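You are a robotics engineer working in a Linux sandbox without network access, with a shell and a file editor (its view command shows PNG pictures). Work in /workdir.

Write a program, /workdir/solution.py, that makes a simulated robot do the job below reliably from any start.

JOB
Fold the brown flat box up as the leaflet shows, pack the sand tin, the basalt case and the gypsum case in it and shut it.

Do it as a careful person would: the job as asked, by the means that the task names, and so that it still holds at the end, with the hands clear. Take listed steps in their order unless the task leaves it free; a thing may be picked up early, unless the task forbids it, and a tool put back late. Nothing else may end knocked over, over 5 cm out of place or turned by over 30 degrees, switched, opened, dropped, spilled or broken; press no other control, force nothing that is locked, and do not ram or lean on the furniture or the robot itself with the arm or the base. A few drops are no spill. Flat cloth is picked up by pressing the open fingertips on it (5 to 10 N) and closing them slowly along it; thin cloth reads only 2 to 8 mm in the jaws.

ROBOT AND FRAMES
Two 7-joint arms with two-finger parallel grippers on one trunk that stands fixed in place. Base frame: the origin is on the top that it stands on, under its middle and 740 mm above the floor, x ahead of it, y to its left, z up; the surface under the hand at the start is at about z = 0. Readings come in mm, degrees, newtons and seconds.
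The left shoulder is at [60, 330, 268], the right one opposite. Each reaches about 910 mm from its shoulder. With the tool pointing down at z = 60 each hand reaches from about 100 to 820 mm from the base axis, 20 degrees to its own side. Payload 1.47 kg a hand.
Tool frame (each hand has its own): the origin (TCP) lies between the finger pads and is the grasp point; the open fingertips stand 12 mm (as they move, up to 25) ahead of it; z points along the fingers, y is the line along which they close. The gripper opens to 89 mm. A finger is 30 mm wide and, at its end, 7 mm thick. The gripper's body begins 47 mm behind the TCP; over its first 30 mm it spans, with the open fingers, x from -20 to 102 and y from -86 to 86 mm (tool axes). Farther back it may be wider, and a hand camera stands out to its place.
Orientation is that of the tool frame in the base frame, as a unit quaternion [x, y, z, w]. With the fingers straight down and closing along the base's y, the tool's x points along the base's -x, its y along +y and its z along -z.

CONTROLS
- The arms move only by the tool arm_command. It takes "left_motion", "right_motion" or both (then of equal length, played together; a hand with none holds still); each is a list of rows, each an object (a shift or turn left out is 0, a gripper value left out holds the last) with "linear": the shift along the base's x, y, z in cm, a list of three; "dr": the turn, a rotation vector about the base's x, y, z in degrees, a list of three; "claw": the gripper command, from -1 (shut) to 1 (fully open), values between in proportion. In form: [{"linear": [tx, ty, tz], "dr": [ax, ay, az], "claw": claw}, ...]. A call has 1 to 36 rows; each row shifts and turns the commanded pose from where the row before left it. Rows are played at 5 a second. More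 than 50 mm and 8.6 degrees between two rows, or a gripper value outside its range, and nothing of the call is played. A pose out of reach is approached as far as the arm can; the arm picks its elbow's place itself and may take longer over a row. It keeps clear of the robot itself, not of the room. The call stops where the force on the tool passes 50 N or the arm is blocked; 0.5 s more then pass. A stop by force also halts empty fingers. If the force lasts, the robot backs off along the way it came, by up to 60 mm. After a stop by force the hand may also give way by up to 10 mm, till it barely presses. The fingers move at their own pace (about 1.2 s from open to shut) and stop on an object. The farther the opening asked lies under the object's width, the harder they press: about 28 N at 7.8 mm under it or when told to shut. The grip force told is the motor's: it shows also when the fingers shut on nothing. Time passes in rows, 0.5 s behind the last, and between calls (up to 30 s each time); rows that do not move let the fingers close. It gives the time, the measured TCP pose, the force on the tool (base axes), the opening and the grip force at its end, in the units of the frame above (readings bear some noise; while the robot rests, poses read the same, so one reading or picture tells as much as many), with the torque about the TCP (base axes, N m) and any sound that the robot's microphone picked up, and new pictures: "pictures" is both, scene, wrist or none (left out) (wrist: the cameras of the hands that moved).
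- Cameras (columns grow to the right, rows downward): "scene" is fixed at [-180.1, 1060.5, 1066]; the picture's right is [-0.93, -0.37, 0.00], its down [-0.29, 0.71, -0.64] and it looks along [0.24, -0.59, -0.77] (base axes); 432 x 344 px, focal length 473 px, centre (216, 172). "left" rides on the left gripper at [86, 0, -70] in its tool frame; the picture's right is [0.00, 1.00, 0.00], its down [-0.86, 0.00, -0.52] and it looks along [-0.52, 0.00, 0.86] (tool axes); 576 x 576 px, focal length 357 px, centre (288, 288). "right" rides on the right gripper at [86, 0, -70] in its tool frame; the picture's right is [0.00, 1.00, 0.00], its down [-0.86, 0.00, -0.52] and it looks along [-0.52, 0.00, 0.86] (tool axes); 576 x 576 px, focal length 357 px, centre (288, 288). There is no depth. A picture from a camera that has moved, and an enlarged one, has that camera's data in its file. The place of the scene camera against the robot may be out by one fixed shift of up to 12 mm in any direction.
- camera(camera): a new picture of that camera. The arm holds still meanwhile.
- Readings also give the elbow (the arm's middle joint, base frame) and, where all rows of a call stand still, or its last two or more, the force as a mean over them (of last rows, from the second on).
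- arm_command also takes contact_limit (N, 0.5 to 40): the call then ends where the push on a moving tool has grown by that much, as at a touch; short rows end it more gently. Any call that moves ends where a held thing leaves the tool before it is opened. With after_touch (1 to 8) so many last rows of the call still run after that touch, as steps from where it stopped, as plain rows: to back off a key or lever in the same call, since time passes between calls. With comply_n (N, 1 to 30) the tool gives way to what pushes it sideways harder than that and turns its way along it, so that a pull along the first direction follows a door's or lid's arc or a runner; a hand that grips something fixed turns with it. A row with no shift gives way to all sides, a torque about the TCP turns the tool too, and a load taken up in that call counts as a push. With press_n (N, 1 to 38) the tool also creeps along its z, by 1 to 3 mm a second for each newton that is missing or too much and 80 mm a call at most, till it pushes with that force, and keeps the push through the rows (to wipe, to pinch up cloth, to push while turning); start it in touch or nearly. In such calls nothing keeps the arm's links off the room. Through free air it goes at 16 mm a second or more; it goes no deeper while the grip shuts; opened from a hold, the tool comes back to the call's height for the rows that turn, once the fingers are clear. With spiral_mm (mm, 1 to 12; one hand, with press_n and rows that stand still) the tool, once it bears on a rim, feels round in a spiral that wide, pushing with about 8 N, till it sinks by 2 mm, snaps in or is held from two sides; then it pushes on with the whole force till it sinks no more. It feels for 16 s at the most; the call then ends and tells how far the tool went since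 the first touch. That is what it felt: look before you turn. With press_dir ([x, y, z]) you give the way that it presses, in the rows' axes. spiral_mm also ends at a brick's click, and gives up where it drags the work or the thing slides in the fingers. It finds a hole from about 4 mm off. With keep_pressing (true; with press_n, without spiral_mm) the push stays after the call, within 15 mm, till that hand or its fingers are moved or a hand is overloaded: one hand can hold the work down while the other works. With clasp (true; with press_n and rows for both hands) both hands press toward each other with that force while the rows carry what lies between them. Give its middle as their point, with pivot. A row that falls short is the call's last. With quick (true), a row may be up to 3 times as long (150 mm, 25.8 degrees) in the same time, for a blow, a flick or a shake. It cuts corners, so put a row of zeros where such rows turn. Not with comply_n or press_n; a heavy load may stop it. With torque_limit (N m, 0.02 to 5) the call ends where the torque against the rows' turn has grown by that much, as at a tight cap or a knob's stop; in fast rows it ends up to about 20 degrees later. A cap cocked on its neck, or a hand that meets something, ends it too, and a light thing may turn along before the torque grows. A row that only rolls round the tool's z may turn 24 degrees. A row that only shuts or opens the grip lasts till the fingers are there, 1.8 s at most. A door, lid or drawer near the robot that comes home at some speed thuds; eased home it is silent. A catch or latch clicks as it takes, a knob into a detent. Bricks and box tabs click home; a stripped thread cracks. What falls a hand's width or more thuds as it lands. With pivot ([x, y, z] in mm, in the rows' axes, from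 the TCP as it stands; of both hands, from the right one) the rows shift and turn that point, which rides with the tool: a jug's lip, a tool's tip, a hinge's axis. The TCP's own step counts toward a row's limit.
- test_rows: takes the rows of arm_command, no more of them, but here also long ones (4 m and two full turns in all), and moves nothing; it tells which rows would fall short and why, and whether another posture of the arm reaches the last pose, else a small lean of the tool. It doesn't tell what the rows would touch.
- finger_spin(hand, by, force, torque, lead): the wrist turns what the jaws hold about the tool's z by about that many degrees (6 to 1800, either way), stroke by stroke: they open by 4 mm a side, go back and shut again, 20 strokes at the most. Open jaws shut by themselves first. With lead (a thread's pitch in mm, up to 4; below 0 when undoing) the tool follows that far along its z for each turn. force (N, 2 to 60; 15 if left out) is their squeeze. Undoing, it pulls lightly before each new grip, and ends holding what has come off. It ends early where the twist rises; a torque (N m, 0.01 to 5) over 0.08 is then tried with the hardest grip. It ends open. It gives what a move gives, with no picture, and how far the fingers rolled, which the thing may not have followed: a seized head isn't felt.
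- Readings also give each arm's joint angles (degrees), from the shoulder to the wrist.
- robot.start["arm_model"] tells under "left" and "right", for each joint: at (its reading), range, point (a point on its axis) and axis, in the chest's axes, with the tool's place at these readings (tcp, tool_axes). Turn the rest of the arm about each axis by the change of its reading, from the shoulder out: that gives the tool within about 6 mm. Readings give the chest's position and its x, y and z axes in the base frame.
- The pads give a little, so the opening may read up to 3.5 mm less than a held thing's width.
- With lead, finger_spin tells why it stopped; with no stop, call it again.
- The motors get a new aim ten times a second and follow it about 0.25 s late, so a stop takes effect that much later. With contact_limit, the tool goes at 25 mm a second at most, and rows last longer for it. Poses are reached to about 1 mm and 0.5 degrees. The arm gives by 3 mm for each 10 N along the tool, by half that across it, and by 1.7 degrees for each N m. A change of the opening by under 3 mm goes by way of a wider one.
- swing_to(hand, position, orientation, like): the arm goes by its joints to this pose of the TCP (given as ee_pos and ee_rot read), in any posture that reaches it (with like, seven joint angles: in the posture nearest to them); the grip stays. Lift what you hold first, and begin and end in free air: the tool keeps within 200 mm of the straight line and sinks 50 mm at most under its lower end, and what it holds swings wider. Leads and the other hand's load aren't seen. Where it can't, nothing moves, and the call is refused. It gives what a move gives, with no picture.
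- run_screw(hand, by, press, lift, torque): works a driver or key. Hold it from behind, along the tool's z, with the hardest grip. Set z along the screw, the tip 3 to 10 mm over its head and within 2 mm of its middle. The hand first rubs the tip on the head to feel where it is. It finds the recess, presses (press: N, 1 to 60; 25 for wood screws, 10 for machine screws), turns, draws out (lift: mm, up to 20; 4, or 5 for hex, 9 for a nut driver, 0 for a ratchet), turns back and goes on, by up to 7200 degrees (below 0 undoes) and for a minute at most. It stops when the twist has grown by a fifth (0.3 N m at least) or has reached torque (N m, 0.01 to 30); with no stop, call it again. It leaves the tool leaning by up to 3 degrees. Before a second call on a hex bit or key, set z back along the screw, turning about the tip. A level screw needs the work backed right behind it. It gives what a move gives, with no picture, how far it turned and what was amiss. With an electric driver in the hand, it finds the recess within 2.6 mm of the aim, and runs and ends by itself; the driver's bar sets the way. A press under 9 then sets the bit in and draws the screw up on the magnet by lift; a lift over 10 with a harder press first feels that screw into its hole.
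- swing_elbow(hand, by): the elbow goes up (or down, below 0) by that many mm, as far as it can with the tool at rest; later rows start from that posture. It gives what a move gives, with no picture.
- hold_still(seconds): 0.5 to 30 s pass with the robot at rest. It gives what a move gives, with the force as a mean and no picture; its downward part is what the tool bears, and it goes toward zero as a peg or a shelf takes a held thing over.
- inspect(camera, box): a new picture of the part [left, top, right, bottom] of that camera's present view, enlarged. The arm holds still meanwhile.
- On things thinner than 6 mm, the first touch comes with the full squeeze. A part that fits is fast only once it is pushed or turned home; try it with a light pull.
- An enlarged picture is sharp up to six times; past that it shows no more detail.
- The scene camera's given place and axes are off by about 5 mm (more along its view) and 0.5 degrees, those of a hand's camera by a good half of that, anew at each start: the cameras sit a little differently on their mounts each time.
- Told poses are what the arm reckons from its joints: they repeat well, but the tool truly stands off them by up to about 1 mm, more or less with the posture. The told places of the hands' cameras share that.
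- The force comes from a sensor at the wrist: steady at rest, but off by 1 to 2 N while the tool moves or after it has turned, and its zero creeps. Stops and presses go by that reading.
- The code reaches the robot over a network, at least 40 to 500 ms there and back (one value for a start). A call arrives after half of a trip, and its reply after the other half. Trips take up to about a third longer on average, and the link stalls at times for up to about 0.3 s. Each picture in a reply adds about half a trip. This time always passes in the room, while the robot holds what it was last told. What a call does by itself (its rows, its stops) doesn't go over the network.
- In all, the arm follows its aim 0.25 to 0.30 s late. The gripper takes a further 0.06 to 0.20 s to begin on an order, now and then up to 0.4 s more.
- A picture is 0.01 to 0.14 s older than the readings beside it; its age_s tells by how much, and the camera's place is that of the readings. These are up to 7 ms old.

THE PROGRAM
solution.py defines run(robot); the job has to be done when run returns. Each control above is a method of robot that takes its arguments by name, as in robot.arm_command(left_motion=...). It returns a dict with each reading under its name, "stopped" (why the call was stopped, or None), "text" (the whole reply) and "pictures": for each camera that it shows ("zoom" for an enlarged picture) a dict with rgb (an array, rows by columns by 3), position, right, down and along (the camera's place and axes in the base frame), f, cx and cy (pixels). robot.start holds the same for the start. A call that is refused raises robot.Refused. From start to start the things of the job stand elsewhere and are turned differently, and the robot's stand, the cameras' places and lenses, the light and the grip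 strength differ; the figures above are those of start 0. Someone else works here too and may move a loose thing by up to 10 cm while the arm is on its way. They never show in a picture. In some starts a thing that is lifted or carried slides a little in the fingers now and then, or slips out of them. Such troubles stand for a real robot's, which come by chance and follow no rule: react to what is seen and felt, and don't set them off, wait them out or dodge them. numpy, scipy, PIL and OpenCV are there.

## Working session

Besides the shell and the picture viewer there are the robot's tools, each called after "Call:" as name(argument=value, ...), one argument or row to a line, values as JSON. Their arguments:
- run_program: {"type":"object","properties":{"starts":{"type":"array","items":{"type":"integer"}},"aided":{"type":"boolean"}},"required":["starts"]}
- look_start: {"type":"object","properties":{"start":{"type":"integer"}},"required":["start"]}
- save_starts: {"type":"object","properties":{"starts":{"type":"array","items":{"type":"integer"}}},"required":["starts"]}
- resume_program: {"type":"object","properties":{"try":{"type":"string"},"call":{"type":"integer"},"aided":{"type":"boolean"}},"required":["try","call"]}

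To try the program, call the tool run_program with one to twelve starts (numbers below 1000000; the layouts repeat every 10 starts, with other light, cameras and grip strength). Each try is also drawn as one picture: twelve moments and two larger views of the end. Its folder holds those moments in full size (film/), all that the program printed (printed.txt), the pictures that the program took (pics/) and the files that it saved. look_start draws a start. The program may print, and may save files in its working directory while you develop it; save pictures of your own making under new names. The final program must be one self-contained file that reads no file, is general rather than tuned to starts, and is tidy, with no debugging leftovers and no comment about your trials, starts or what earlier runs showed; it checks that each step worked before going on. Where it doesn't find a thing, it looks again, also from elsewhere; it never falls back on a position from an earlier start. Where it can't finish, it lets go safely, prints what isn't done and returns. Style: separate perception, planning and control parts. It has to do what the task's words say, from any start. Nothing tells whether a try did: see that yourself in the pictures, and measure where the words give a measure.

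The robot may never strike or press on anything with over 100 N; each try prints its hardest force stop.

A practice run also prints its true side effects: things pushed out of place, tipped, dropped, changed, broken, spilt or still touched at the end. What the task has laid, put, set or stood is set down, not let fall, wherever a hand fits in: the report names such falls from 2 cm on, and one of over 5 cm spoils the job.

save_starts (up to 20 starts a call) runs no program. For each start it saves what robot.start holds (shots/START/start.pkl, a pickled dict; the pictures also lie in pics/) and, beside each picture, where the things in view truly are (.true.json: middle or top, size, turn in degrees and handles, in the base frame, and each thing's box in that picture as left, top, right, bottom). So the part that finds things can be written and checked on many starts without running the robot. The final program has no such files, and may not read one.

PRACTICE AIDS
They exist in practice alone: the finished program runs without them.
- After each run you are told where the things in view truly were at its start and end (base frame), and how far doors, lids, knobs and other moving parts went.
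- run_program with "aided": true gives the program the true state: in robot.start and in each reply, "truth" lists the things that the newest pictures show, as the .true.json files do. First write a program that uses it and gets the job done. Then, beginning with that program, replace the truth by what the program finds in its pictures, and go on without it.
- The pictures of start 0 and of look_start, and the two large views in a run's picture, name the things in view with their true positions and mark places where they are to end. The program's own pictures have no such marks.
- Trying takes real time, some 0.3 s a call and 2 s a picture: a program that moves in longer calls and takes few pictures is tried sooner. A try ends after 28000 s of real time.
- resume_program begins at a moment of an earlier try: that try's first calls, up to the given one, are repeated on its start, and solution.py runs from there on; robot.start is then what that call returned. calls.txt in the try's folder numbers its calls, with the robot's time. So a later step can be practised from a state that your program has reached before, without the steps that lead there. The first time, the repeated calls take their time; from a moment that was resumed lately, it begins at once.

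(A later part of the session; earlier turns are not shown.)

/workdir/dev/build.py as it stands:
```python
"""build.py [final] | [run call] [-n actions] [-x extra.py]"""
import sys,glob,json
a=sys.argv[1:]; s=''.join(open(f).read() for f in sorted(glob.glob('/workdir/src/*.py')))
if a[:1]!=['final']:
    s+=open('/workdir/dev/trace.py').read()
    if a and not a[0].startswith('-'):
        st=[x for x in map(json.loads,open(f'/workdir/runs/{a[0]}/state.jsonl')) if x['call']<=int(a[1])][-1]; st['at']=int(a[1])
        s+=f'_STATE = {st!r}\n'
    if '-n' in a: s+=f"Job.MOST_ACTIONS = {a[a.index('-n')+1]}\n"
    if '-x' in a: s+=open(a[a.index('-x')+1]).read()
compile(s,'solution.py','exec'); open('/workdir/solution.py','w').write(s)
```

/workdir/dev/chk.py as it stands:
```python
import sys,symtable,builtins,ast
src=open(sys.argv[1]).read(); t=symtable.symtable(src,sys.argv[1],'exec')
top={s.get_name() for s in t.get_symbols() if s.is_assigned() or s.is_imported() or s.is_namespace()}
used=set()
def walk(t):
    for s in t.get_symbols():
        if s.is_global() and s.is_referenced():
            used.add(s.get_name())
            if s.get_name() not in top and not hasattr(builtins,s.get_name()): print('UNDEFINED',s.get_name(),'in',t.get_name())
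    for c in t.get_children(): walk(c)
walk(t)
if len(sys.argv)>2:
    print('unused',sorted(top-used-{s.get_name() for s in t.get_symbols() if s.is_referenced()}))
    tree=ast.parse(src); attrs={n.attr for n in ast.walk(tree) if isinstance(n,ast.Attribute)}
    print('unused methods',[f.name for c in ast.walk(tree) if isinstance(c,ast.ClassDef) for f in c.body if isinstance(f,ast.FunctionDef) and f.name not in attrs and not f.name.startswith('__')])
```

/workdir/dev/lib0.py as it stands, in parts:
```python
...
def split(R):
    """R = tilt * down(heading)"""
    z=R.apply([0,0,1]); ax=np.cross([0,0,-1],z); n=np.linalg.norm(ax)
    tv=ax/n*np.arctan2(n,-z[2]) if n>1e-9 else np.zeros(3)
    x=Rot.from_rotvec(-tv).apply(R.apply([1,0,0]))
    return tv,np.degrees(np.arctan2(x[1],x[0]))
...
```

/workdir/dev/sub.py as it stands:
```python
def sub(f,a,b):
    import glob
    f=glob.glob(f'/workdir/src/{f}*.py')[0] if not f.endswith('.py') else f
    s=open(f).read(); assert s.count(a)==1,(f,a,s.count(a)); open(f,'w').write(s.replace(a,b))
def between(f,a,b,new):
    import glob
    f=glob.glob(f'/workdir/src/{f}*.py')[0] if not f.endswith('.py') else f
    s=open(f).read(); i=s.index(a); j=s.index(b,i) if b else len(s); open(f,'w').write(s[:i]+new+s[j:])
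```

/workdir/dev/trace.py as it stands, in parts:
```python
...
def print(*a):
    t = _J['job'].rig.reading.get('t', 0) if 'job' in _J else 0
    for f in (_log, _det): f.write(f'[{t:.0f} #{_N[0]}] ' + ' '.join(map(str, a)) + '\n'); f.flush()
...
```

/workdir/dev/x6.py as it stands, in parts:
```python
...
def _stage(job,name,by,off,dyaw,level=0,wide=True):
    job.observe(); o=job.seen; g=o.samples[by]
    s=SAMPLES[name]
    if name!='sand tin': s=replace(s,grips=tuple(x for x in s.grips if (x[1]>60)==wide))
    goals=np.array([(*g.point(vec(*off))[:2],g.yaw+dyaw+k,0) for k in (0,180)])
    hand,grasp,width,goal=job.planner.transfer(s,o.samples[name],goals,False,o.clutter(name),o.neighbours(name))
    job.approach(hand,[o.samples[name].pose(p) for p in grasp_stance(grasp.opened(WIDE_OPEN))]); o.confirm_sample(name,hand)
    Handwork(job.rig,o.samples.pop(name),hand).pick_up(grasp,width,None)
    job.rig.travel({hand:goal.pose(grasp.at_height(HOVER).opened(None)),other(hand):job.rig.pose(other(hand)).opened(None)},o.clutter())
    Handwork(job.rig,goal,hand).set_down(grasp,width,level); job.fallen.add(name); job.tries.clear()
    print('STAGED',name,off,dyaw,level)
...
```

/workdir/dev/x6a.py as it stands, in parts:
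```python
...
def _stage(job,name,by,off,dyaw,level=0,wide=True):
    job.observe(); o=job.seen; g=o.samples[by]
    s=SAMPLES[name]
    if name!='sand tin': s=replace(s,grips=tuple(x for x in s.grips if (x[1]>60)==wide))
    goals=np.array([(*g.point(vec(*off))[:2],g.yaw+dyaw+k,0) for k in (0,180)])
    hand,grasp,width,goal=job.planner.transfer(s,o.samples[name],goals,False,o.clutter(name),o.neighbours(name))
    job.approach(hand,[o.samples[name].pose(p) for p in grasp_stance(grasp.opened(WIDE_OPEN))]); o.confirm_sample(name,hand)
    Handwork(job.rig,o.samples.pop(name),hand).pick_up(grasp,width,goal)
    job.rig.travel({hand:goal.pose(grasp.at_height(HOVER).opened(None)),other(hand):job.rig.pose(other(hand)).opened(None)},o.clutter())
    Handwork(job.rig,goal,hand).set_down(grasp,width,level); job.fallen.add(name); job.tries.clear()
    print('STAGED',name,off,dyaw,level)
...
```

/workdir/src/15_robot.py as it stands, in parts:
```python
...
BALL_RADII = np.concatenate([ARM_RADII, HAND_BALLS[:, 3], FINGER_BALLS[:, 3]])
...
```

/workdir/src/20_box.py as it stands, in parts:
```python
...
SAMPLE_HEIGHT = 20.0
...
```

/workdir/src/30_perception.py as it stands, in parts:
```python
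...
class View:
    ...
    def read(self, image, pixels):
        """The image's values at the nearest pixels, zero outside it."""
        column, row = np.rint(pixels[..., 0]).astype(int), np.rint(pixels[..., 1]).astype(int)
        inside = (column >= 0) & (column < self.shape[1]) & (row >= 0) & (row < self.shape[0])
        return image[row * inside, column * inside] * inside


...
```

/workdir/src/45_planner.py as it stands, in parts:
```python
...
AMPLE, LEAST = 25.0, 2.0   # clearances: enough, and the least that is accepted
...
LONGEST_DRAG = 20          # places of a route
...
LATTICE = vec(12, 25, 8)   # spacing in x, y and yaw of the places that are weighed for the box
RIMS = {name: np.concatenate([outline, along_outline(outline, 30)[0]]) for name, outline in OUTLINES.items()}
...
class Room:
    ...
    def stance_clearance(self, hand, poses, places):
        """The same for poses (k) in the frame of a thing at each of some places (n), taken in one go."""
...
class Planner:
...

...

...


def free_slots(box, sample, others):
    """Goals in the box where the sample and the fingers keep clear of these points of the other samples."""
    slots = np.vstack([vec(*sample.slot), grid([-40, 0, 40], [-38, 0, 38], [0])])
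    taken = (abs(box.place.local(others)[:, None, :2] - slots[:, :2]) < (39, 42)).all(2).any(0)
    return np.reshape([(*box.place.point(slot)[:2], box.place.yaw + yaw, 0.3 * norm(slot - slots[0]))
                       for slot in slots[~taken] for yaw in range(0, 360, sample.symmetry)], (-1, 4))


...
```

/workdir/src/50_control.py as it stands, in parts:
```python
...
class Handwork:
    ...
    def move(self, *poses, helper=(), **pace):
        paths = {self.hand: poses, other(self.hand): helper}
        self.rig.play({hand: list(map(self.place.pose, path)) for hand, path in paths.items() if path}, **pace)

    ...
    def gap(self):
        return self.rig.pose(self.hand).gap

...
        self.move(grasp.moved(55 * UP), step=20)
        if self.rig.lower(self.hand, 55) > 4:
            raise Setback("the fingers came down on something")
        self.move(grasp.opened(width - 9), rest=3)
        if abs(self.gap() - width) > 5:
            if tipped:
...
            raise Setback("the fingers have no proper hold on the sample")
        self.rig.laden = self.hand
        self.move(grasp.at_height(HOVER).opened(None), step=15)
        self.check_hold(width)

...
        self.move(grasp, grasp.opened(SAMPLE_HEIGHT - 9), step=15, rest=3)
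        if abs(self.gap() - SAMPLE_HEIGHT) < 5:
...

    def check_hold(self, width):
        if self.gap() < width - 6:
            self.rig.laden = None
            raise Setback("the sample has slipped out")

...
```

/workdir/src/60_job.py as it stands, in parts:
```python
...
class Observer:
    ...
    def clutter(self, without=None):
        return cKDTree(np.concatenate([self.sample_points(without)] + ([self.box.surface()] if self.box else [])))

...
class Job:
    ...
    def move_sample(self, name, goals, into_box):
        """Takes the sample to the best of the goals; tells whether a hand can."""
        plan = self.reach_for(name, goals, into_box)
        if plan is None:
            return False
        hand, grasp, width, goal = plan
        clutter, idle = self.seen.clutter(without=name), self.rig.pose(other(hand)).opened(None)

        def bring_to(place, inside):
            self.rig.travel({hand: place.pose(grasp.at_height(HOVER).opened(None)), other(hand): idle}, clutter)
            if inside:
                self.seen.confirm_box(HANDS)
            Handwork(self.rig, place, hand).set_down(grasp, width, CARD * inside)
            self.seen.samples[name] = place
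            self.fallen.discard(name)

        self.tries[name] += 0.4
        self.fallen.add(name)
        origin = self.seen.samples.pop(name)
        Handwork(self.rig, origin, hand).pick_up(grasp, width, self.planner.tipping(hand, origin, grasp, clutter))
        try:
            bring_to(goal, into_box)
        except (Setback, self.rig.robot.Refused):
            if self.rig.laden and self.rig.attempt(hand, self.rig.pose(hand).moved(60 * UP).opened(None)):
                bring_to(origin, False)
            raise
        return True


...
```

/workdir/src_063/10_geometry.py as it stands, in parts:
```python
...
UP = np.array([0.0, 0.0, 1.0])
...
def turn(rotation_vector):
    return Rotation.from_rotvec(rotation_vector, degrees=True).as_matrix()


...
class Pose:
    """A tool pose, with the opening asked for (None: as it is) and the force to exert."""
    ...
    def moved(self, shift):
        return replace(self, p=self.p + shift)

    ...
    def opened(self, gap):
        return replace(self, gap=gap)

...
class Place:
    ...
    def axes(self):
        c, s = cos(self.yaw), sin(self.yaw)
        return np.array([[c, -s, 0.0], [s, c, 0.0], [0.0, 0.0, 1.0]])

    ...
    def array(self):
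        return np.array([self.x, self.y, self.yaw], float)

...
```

Call:
resume_program(
  try="066_start162",
  call=660,
)

```text
start 162: the program ran to its end; ended at 1663 s after 130 calls; force stops 0; side effects: none; picture: runs/068_start162/film.png
truly, at the start (base frame, mm): brown flat box middle [127.0, -156.0, 2.0], turned 176.0 degrees; sand tin middle [253.0, 82.0, 10.0], turned -75.0 degrees; basalt case middle [144.0, 137.0, 10.0], turned 160.0 degrees; gypsum case middle [148.0, 239.0, 10.0], turned 36.0 degrees; box leaflet middle [420.0, -145.0, 133.0], turned -85.0 degrees; brown flat box left side middle [242.0, -165.0, 2.0], turned to 0.0 degrees (shut 90.0, open 0.0); brown flat box left front ear middle [251.0, -43.0, 2.0], turned to -0.0 degrees (shut 90.0, open 0.0); brown flat box inner wall middle [140.0, 18.0, 2.0], turned to 0.0 degrees (shut 90.0, open 0.0); brown flat box wall top middle [138.0, -9.0, 2.0], turned to -0.0 degrees (shut 90.0, open 0.0); brown flat box front wall middle [136.0, -36.0, 2.0], turned to -0.0 degrees (shut 90.0, open 0.0); brown flat box left lid wing middle [215.0, -403.0, 2.0], turned to 0.0 degrees (shut 90.0, open 0.0); brown flat box back wall middle [118.0, -277.0, 2.0], turned to -0.0 degrees (shut 90.0, open 0.0)
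truly, at the end (base frame, mm): brown flat box middle [179.0, 101.0, 2.0], turned -172.0 degrees; sand tin middle [173.0, 137.0, 13.0], turned -172.0 degrees; brown flat box inside top [179.0, 99.0, 3.0], turned -172.0 degrees; basalt case middle [378.0, -442.0, 24.0], turned 178.0 degrees; gypsum case middle [275.0, -575.0, 10.0], turned 45.0 degrees; box leaflet middle [429.0, -140.0, 133.0], turned -83.0 degrees; brown flat box lid flap middle [209.0, -114.0, 198.0], turned to 86.5 degrees (shut 90.0, open 0.0); brown flat box left lid wing middle [296.0, -55.0, 122.0], turned to 65.5 degrees (shut 90.0, open 0.0); brown flat box wall top middle [166.0, 193.0, 50.0], turned to 82.3 degrees (shut 90.0, open 0.0); brown flat box left side middle [270.0, 113.0, 26.0], turned to 89.5 degrees (shut 90.0, open 0.0); brown flat box lid middle [204.0, -80.0, 110.0], turned to 15.8 degrees (shut 90.0, open 0.0); brown flat box inner wall middle [167.0, 189.0, 27.0], turned to 96.7 degrees (shut 90.0, open 0.0); brown flat box front wall middle [166.0, 196.0, 26.0], turned to 89.5 degrees (shut 90.0, open 0.0); brown flat box left back ear middle [256.0, 16.0, 26.0], turned to 87.5 degrees (shut 90.0, open 0.0); brown flat box right lid wing middle [107.0, -82.0, 122.0], turned to 61.4 degrees (shut 90.0, open 0.0); brown flat box right side middle [88.0, 88.0, 26.0], turned to 89.3 degrees (shut 90.0, open 0.0)
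truly, parts that move: brown flat box left side turns from 90 (shut) to 0 (open) degrees: 0 at the start, 0 to 89.5 on the way, 89.5 at the end; brown flat box left front ear turns from 90 (shut) to 0 (open) degrees: -0 at the start, -0 to 89.6 on the way, 89.6 at the end; brown flat box inner wall turns from 90 (shut) to 0 (open) degrees: 0 at the start, 0 to 96.7 on the way, 96.7 at the end; brown flat box wall top turns from 90 (shut) to 0 (open) degrees: -0 at the start, -0 to 82.3 on the way, 82.3 at the end; brown flat box front wall turns from 90 (shut) to 0 (open) degrees: -0 at the start, -0 to 89.5 on the way, 89.5 at the end; brown flat box left lid wing turns from 90 (shut) to 0 (open) degrees: 0 at the start, 0 to 65.5 on the way, 65.5 at the end; brown flat box back wall turns from 90 (shut) to 0 (open) degrees: -0 at the start, -0 to 41.2 on the way, 41.2 at the end; brown flat box lid flap turns from 90 (shut) to 0 (open) degrees: 86.5 at the start, 86.5 to 86.5 on the way, 86.5 at the end
```

```bash
cd /workdir && grep -v "as much as was asked\|look \[" runs/068_start162/log.txt | cut -c1-150; grep -A8 -m1 PICK_UP runs/068_start162/detail.txt | cut -c1-90
```

```text
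[1550 #714] PICK_UP r [366,-497,-1] 48 lean 0
[1563 #719] Setback: the fingers have no proper hold on the sample
[1644 #780] PICK_UP r [367,-469,178] 48 lean 0
[1656 #785] Setback: the fingers have no proper hold on the sample
[1663 #790] END ['lower the lid with its wings inside', 'shut the lid with its flap inside', 'pack the basalt case', 'pack the gypsum case'] cpu 23
[1550 #714] PICK_UP r [366,-497,-1] 48 lean 0
   1551 #715 r [-0.1,-0.8,64.5] F[0,0,0] g69.9 q[-26,-8,-2,152,-1,35,-27] | idle F[0,0,0]
   1555 #716 r [-0.4,-0.1,10.0] F[0,0,0] g69.9 q[-26,2,-2,154,-1,24,-27] | idle F[0,0,0]
   1556 #717 r [-0.0,-0.3,3.2] F[0,0,0] g38.7 q[-26,3,-2,154,1,23,-28] | idle F[0,0,0]
   1560 #718 r [0.0,-0.4,41.9] F[0,0,0] g20.1 q[-26,-5,-3,153,0,32,-28] | idle F[0,0,0]
   1563 #719 r [1.1,38.0,43.0] F[0,0,0] g42.3 q[-23,-8,0,156,0,31,-22] | idle F[0,0,0]
[1563 #719] Setback: the fingers have no proper hold on the sample
   1566 #721 r [0.9,37.8,45.1] F[0,0,0] g56.4 q[-23,-8,0,156,0,31,-22] | idle F[0,0,0]
   1568 #722 r [0.6,37.8,108.5] F[0,0,0] g56.4 q[-26,-18,3,153,1,45,-23] | idle F[0,0,0]
```

```bash
cd /workdir/dev && python3 - <<'E'
from sub import *
sub('50','def pick_up(self, grasp, width, goal):','def pick_up(self, grasp, width, tipped):')
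sub('50','''            self.lay_flat(grasp.moved(39 * UP), goal)
''','''            if tipped:
                self.lay_flat(grasp.moved(EDGE_GRIP * UP), tipped)
''')
between('50','    def lay_flat(self','    def check_hold(self','''    def lay_flat(self, grasp, tipped):
        """Feels whether the sample stands on its edge, and if so leans it past its balance."""
        self.move(grasp, grasp.opened(SAMPLE_HEIGHT - 9), step=15, rest=3)
        if abs(self.gap() - SAMPLE_HEIGHT) < 5:
            self.move(tipped.opened(None), swing=4)
            self.move(tipped, rest=2)

''')
sub('45','''

def free_slots(box''','''
    def tipping(self, hand, place, grasp, clutter):
        """The pose that leans the sample over, should it stand on its edge; None if there is no room for it."""
        def clearance(pose):
            balls, spare = self.room.stance_clearance(hand, [pose], place.array[None])
            return min(spare[0], (clutter.query(balls[0, 0])[0] - BALL_RADII).min() + 12)

        tilts = [turn(angle * np.cross(UP, grasp.axes[:, 1])) for angle in (33, -33)]
        best = max((Pose(tilt @ (grasp.p + EDGE_GRIP * UP) + 7 * UP, tilt @ grasp.axes, 40) for tilt in tilts),
                   key=clearance)
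        return best if clearance(best) > LEAST else None


def free_slots(box''')
sub('45','''LATTICE = ''','''EDGE_GRIP = 26.0           # by so much higher a sample is taken when it stands on its edge
LATTICE = ''')
sub('60','.pick_up(grasp, width, goal)','.pick_up(grasp, width, self.planner.tipping(hand, origin, grasp, clutter))')
sub('x6.py','.pick_up(grasp,width,goal)','.pick_up(grasp,width,None)')
E
cd .. && python3 dev/build.py 066_start162 660 -x dev/x6a.py && awk 'length>120' src/*.py
```

```text
(no output)
```

Call:
resume_program(
  try="066_start162",
  call=660,
)

```text
start 162: the program ran to its end; ended at 1752 s after 178 calls; force stops 0; side effects: none; picture: runs/069_start162/film.png
truly, at the start (base frame, mm): brown flat box middle [127.0, -156.0, 2.0], turned 176.0 degrees; sand tin middle [253.0, 82.0, 10.0], turned -75.0 degrees; basalt case middle [144.0, 137.0, 10.0], turned 160.0 degrees; gypsum case middle [148.0, 239.0, 10.0], turned 36.0 degrees; box leaflet middle [420.0, -145.0, 133.0], turned -85.0 degrees; brown flat box left side middle [242.0, -165.0, 2.0], turned to 0.0 degrees (shut 90.0, open 0.0); brown flat box left front ear middle [251.0, -43.0, 2.0], turned to -0.0 degrees (shut 90.0, open 0.0); brown flat box inner wall middle [140.0, 18.0, 2.0], turned to 0.0 degrees (shut 90.0, open 0.0); brown flat box wall top middle [138.0, -9.0, 2.0], turned to -0.0 degrees (shut 90.0, open 0.0); brown flat box front wall middle [136.0, -36.0, 2.0], turned to -0.0 degrees (shut 90.0, open 0.0); brown flat box left lid wing middle [215.0, -403.0, 2.0], turned to 0.0 degrees (shut 90.0, open 0.0); brown flat box back wall middle [118.0, -277.0, 2.0], turned to -0.0 degrees (shut 90.0, open 0.0)
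truly, at the end (base frame, mm): brown flat box middle [179.0, 99.0, 2.0], turned 172.0 degrees; sand tin middle [184.0, 136.0, 13.0], turned 172.0 degrees; brown flat box inside top [179.0, 97.0, 3.0], turned 172.0 degrees; basalt case middle [136.0, 68.0, 13.0], turned 172.0 degrees; gypsum case middle [214.0, 56.0, 13.0], turned -8.0 degrees; brown flat box lid flap middle [148.0, -117.0, 198.0], turned to 86.5 degrees (shut 90.0, open 0.0); brown flat box lid middle [153.0, -83.0, 109.0], turned to 15.7 degrees (shut 90.0, open 0.0); brown flat box left lid wing middle [249.0, -84.0, 122.0], turned to 65.5 degrees (shut 90.0, open 0.0); brown flat box right lid wing middle [60.0, -57.0, 121.0], turned to 61.4 degrees (shut 90.0, open 0.0); brown flat box wall top middle [193.0, 191.0, 50.0], turned to 82.3 degrees (shut 90.0, open 0.0); brown flat box inner wall middle [192.0, 188.0, 27.0], turned to 96.7 degrees (shut 90.0, open 0.0); brown flat box front wall middle [193.0, 195.0, 26.0], turned to 89.5 degrees (shut 90.0, open 0.0); brown flat box left front ear middle [255.0, 182.0, 26.0], turned to 89.6 degrees (shut 90.0, open 0.0); brown flat box left side middle [270.0, 86.0, 26.0], turned to 89.5 degrees (shut 90.0, open 0.0); brown flat box right side middle [89.0, 112.0, 26.0], turned to 89.3 degrees (shut 90.0, open 0.0); brown flat box back wall middle [163.0, -15.0, 17.0], turned to 40.9 degrees (shut 90.0, open 0.0)
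truly, parts that move: brown flat box left side turns from 90 (shut) to 0 (open) degrees: 0 at the start, 0 to 89.5 on the way, 89.5 at the end; brown flat box left front ear turns from 90 (shut) to 0 (open) degrees: -0 at the start, -0 to 89.6 on the way, 89.6 at the end; brown flat box inner wall turns from 90 (shut) to 0 (open) degrees: 0 at the start, 0 to 96.7 on the way, 96.7 at the end; brown flat box wall top turns from 90 (shut) to 0 (open) degrees: -0 at the start, -0 to 82.3 on the way, 82.3 at the end; brown flat box front wall turns from 90 (shut) to 0 (open) degrees: -0 at the start, -0 to 89.5 on the way, 89.5 at the end; brown flat box left lid wing turns from 90 (shut) to 0 (open) degrees: 0 at the start, 0 to 65.5 on the way, 65.5 at the end; brown flat box back wall turns from 90 (shut) to 0 (open) degrees: -0 at the start, -0 to 41.2 on the way, 40.9 at the end; brown flat box lid flap turns from 90 (shut) to 0 (open) degrees: 86.5 at the start, 86.5 to 86.5 on the way, 86.5 at the end
```

```bash
cd /workdir && r=$(ls runs | tail -1); grep -v "as much as was asked\|look \[" runs/$r/log.txt | cut -c1-150; grep -A12 -m1 PICK_UP runs/$r/detail.txt | cut -c1-90
```

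```text
[1546 #714] PICK_UP r [366,-498,-1] 48 lean 0
[1560 #720] Setback: the fingers have no proper hold on the sample
[1634 #778] PICK_UP r [375,-510,-3] 48 lean 0
[1652 #788] SET_DOWN r [145,58,368] 48 lean 0
[1677 #801] PICK_UP r [275,-574,45] 48 lean 0
[1695 #811] SET_DOWN r [224,69,368] 48 lean 0
[1726 #826] CARRY r [92,0] -> [180,100,172]
[1752 #838] PACKED {'san': '[1,-37]', 'bas': '[40,38]', 'gyp': '[-39,39]'}
[1752 #838] END ['lower the lid with its wings inside', 'shut the lid with its flap inside'] cpu 30
[1546 #714] PICK_UP r [366,-498,-1] 48 lean 0
   1547 #715 r [-0.2,0.3,64.3] F[1,0,0] g69.9 q[-26,-8,-3,152,-1,36,-27] | idle F[0,0,0]
   1551 #716 r [-0.1,0.1,9.8] F[0,0,0] g69.9 q[-26,3,-3,154,0,24,-28] | idle F[0,0,0]
   1552 #717 r [0.0,-0.1,4.1] F[0,0,0] g38.7 q[-26,2,-3,154,0,23,-28] | idle F[0,0,0]
   1556 #718 r [-0.5,0.3,28.7] F[0,0,0] g20.1 q[-26,-3,-3,154,-1,28,-28] | idle F[0,0,0]
   1558 #719 r [-0.2,-14.6,31.4] F[0,0,0] g20.1 q[-36,16,-10,131,29,62,-66] | idle F[0,0,0
   1560 #720 r [-0.2,-15.4,32.4] F[0,0,0] g40.5 q[-36,16,-10,131,29,62,-66] | idle F[0,0,0
[1560 #720] Setback: the fingers have no proper hold on the sample
   1562 #722 r [-0.2,-16.5,33.9] F[0,0,0] g54.3 q[-36,16,-10,131,29,62,-66] | idle F[0,0,0
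   1565 #723 r [-0.4,-16.0,111.2] F[0,0,0] g54.3 q[-36,6,-11,129,25,72,-59] | idle F[0,0,0
   1566 #724 l [-75.4,686.4,388.2] F[0,0,0] g88.5 q[31,-36,0,120,0,96,34] | idle F[0,0,0]
   1567 #725 l [-75.6,686.3,387.0] F[0,0,0] g88.5 q[31,-36,0,121,0,95,34] | idle F[0,0,0]
   1569 #726 swing l [176,123,380] q[63,-45,-2,129,-1,96,130]
```

```bash
cd /workdir && grep -B1 "FOLD fold the right back" runs/055_start138/log.txt | cut -c1-120; grep -A12 "#455\] FOLD" runs/055_start138/detail.txt | cut -c1-150; grep -B1 "FOLD fold" runs/061_start163/log.txt | cut -c1-110; python3 - <<'E'
import glob,re,numpy as np
F=[]
for f in glob.glob('/workdir/runs/061*/detail.txt'):
    L=open(f).read().split('\n')
    for i,l in enumerate(L):
        if 'FOLD fold' in l:
            m=re.search(r'F(\[.*?\])',L[i+7]); h=re.search(r'F(\[.*?\])',L[i+2])
            F.append(('back' in l,*np.abs(eval(m[1])),eval(h[1])[2]))
F=np.array(F); 
for b in (0,1): print(b,F[F[:,0]==b].mean(0).round(1),F[F[:,0]==b].max(0))
E
```

```text
[986 #449] look [254,-1,171] agree 0.96 err [0.4,1.0,-0.1] RFE=89(87)
[999 #455] FOLD fold the right back ear in r [126,107] h 180 helper [0,-60] h 0
[999 #455] FOLD fold the right back ear in r [126,107] h 180 helper [0,-60] h 0
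   1002 #456 l [0.3,-60.4,5.2] F[0,0,1] g0.0 q[52,1,1,156,0,23,-135]
   1004 #457 l [0.3,-60.3,2.5] F[1,0,25] g0.0 q[52,1,1,157,1,22,-136]
   1007 #458 r [126.7,107.3,20.2] F[0,0,1] g0.0 q[77,-20,1,173,1,27,86]
   1011 #459 r [70.4,63.9,20.8] F[-1,1,0] g0.0 q[70,-9,-3,163,-1,26,77]
   1013 #460 r [64.4,118.5,65.9] F[0,0,0] g0.0 q[68,-32,-6,171,-5,41,75]
   1015 #461 r [129.2,67.7,62.6] F[0,0,0] g0.0 q[76,-21,3,164,2,37,86]
[1015 #462]   NOTE arm_command stopped in row 12 (left hand): the force on the tool passed its limit at 50 N (the readings are from after the stop); t
   1018 #462 r [106.5,67.9,38.5] F[0,0,0] g0.0 q[73,-16,1,165,1,31,82]
[1018 #462] Setback: stopped in row 12 (left hand): the force on the tool passed its limit at 50 N (the readings are from after the stop); the command
   1020 #464 r [106.8,68.1,38.4] F[-1,0,1] g0.0 q[73,-16,1,165,1,31,82]
   1022 #465 r [106.6,68.2,105.9] F[0,0,0] g0.0 q[72,-28,2,161,2,48,82]
   1023 #466 l [-0.6,-60.5,2.8] F[0,0,2] g0.0 q[52,1,1,156,1,22,-136]
[785 #316]   confirm 0.52
[785 #316] FOLD fold the left back ear in l [-126,107] h 0 helper [-50,-60] h 0
--
[1037 #423]   confirm 0.54
[1037 #423] FOLD fold the left front ear in r [-126,-106] h 180 helper [-50,60] h 135
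[1081 #439] look [191,27,16] agree 0.87 LFE=89
[1093 #445] FOLD fold the right front ear in r [126,-106] h 0 helper [0,60] h 0
[1128 #459] look [191,27,16] agree 0.90 RFE=89
[1141 #465] FOLD fold the right back ear in l [126,107] h 0 helper [-50,0] h 90
0 [ 0.   5.8  0.6  1.2 21.9] [ 0  9  2  4 25]
1 [ 1.   5.4  1.2  0.8 21.4] [ 1  8  4  3 25]
```

```bash
cd /workdir && python3 dev/build.py final && cp -r src src_070 && cp solution.py final_070.py && md5sum solution.py && diff final_063.py solution.py | grep -c '^[<>]'; awk 'length>120' solution.py; python3 dev/chk.py 2>&1 | tail -5; grep -n "open(\|truth\|_STATE\|print(" solution.py
```

```text
777af51c006ed84e4218d89b8e8872bf  solution.py
112
Traceback (most recent call last):
  File "/workdir/dev/chk.py", line 2, in <module>
    src=open(sys.argv[1]).read(); t=symtable.symtable(src,sys.argv[1],'exec')
             ~~~~~~~~^^^
IndexError: list index out of range
2189:                print("Setback:", setback)
2352:    print("Not done: " + "; ".join(undone) + "." if undone else "The box is folded, packed and shut.")
```

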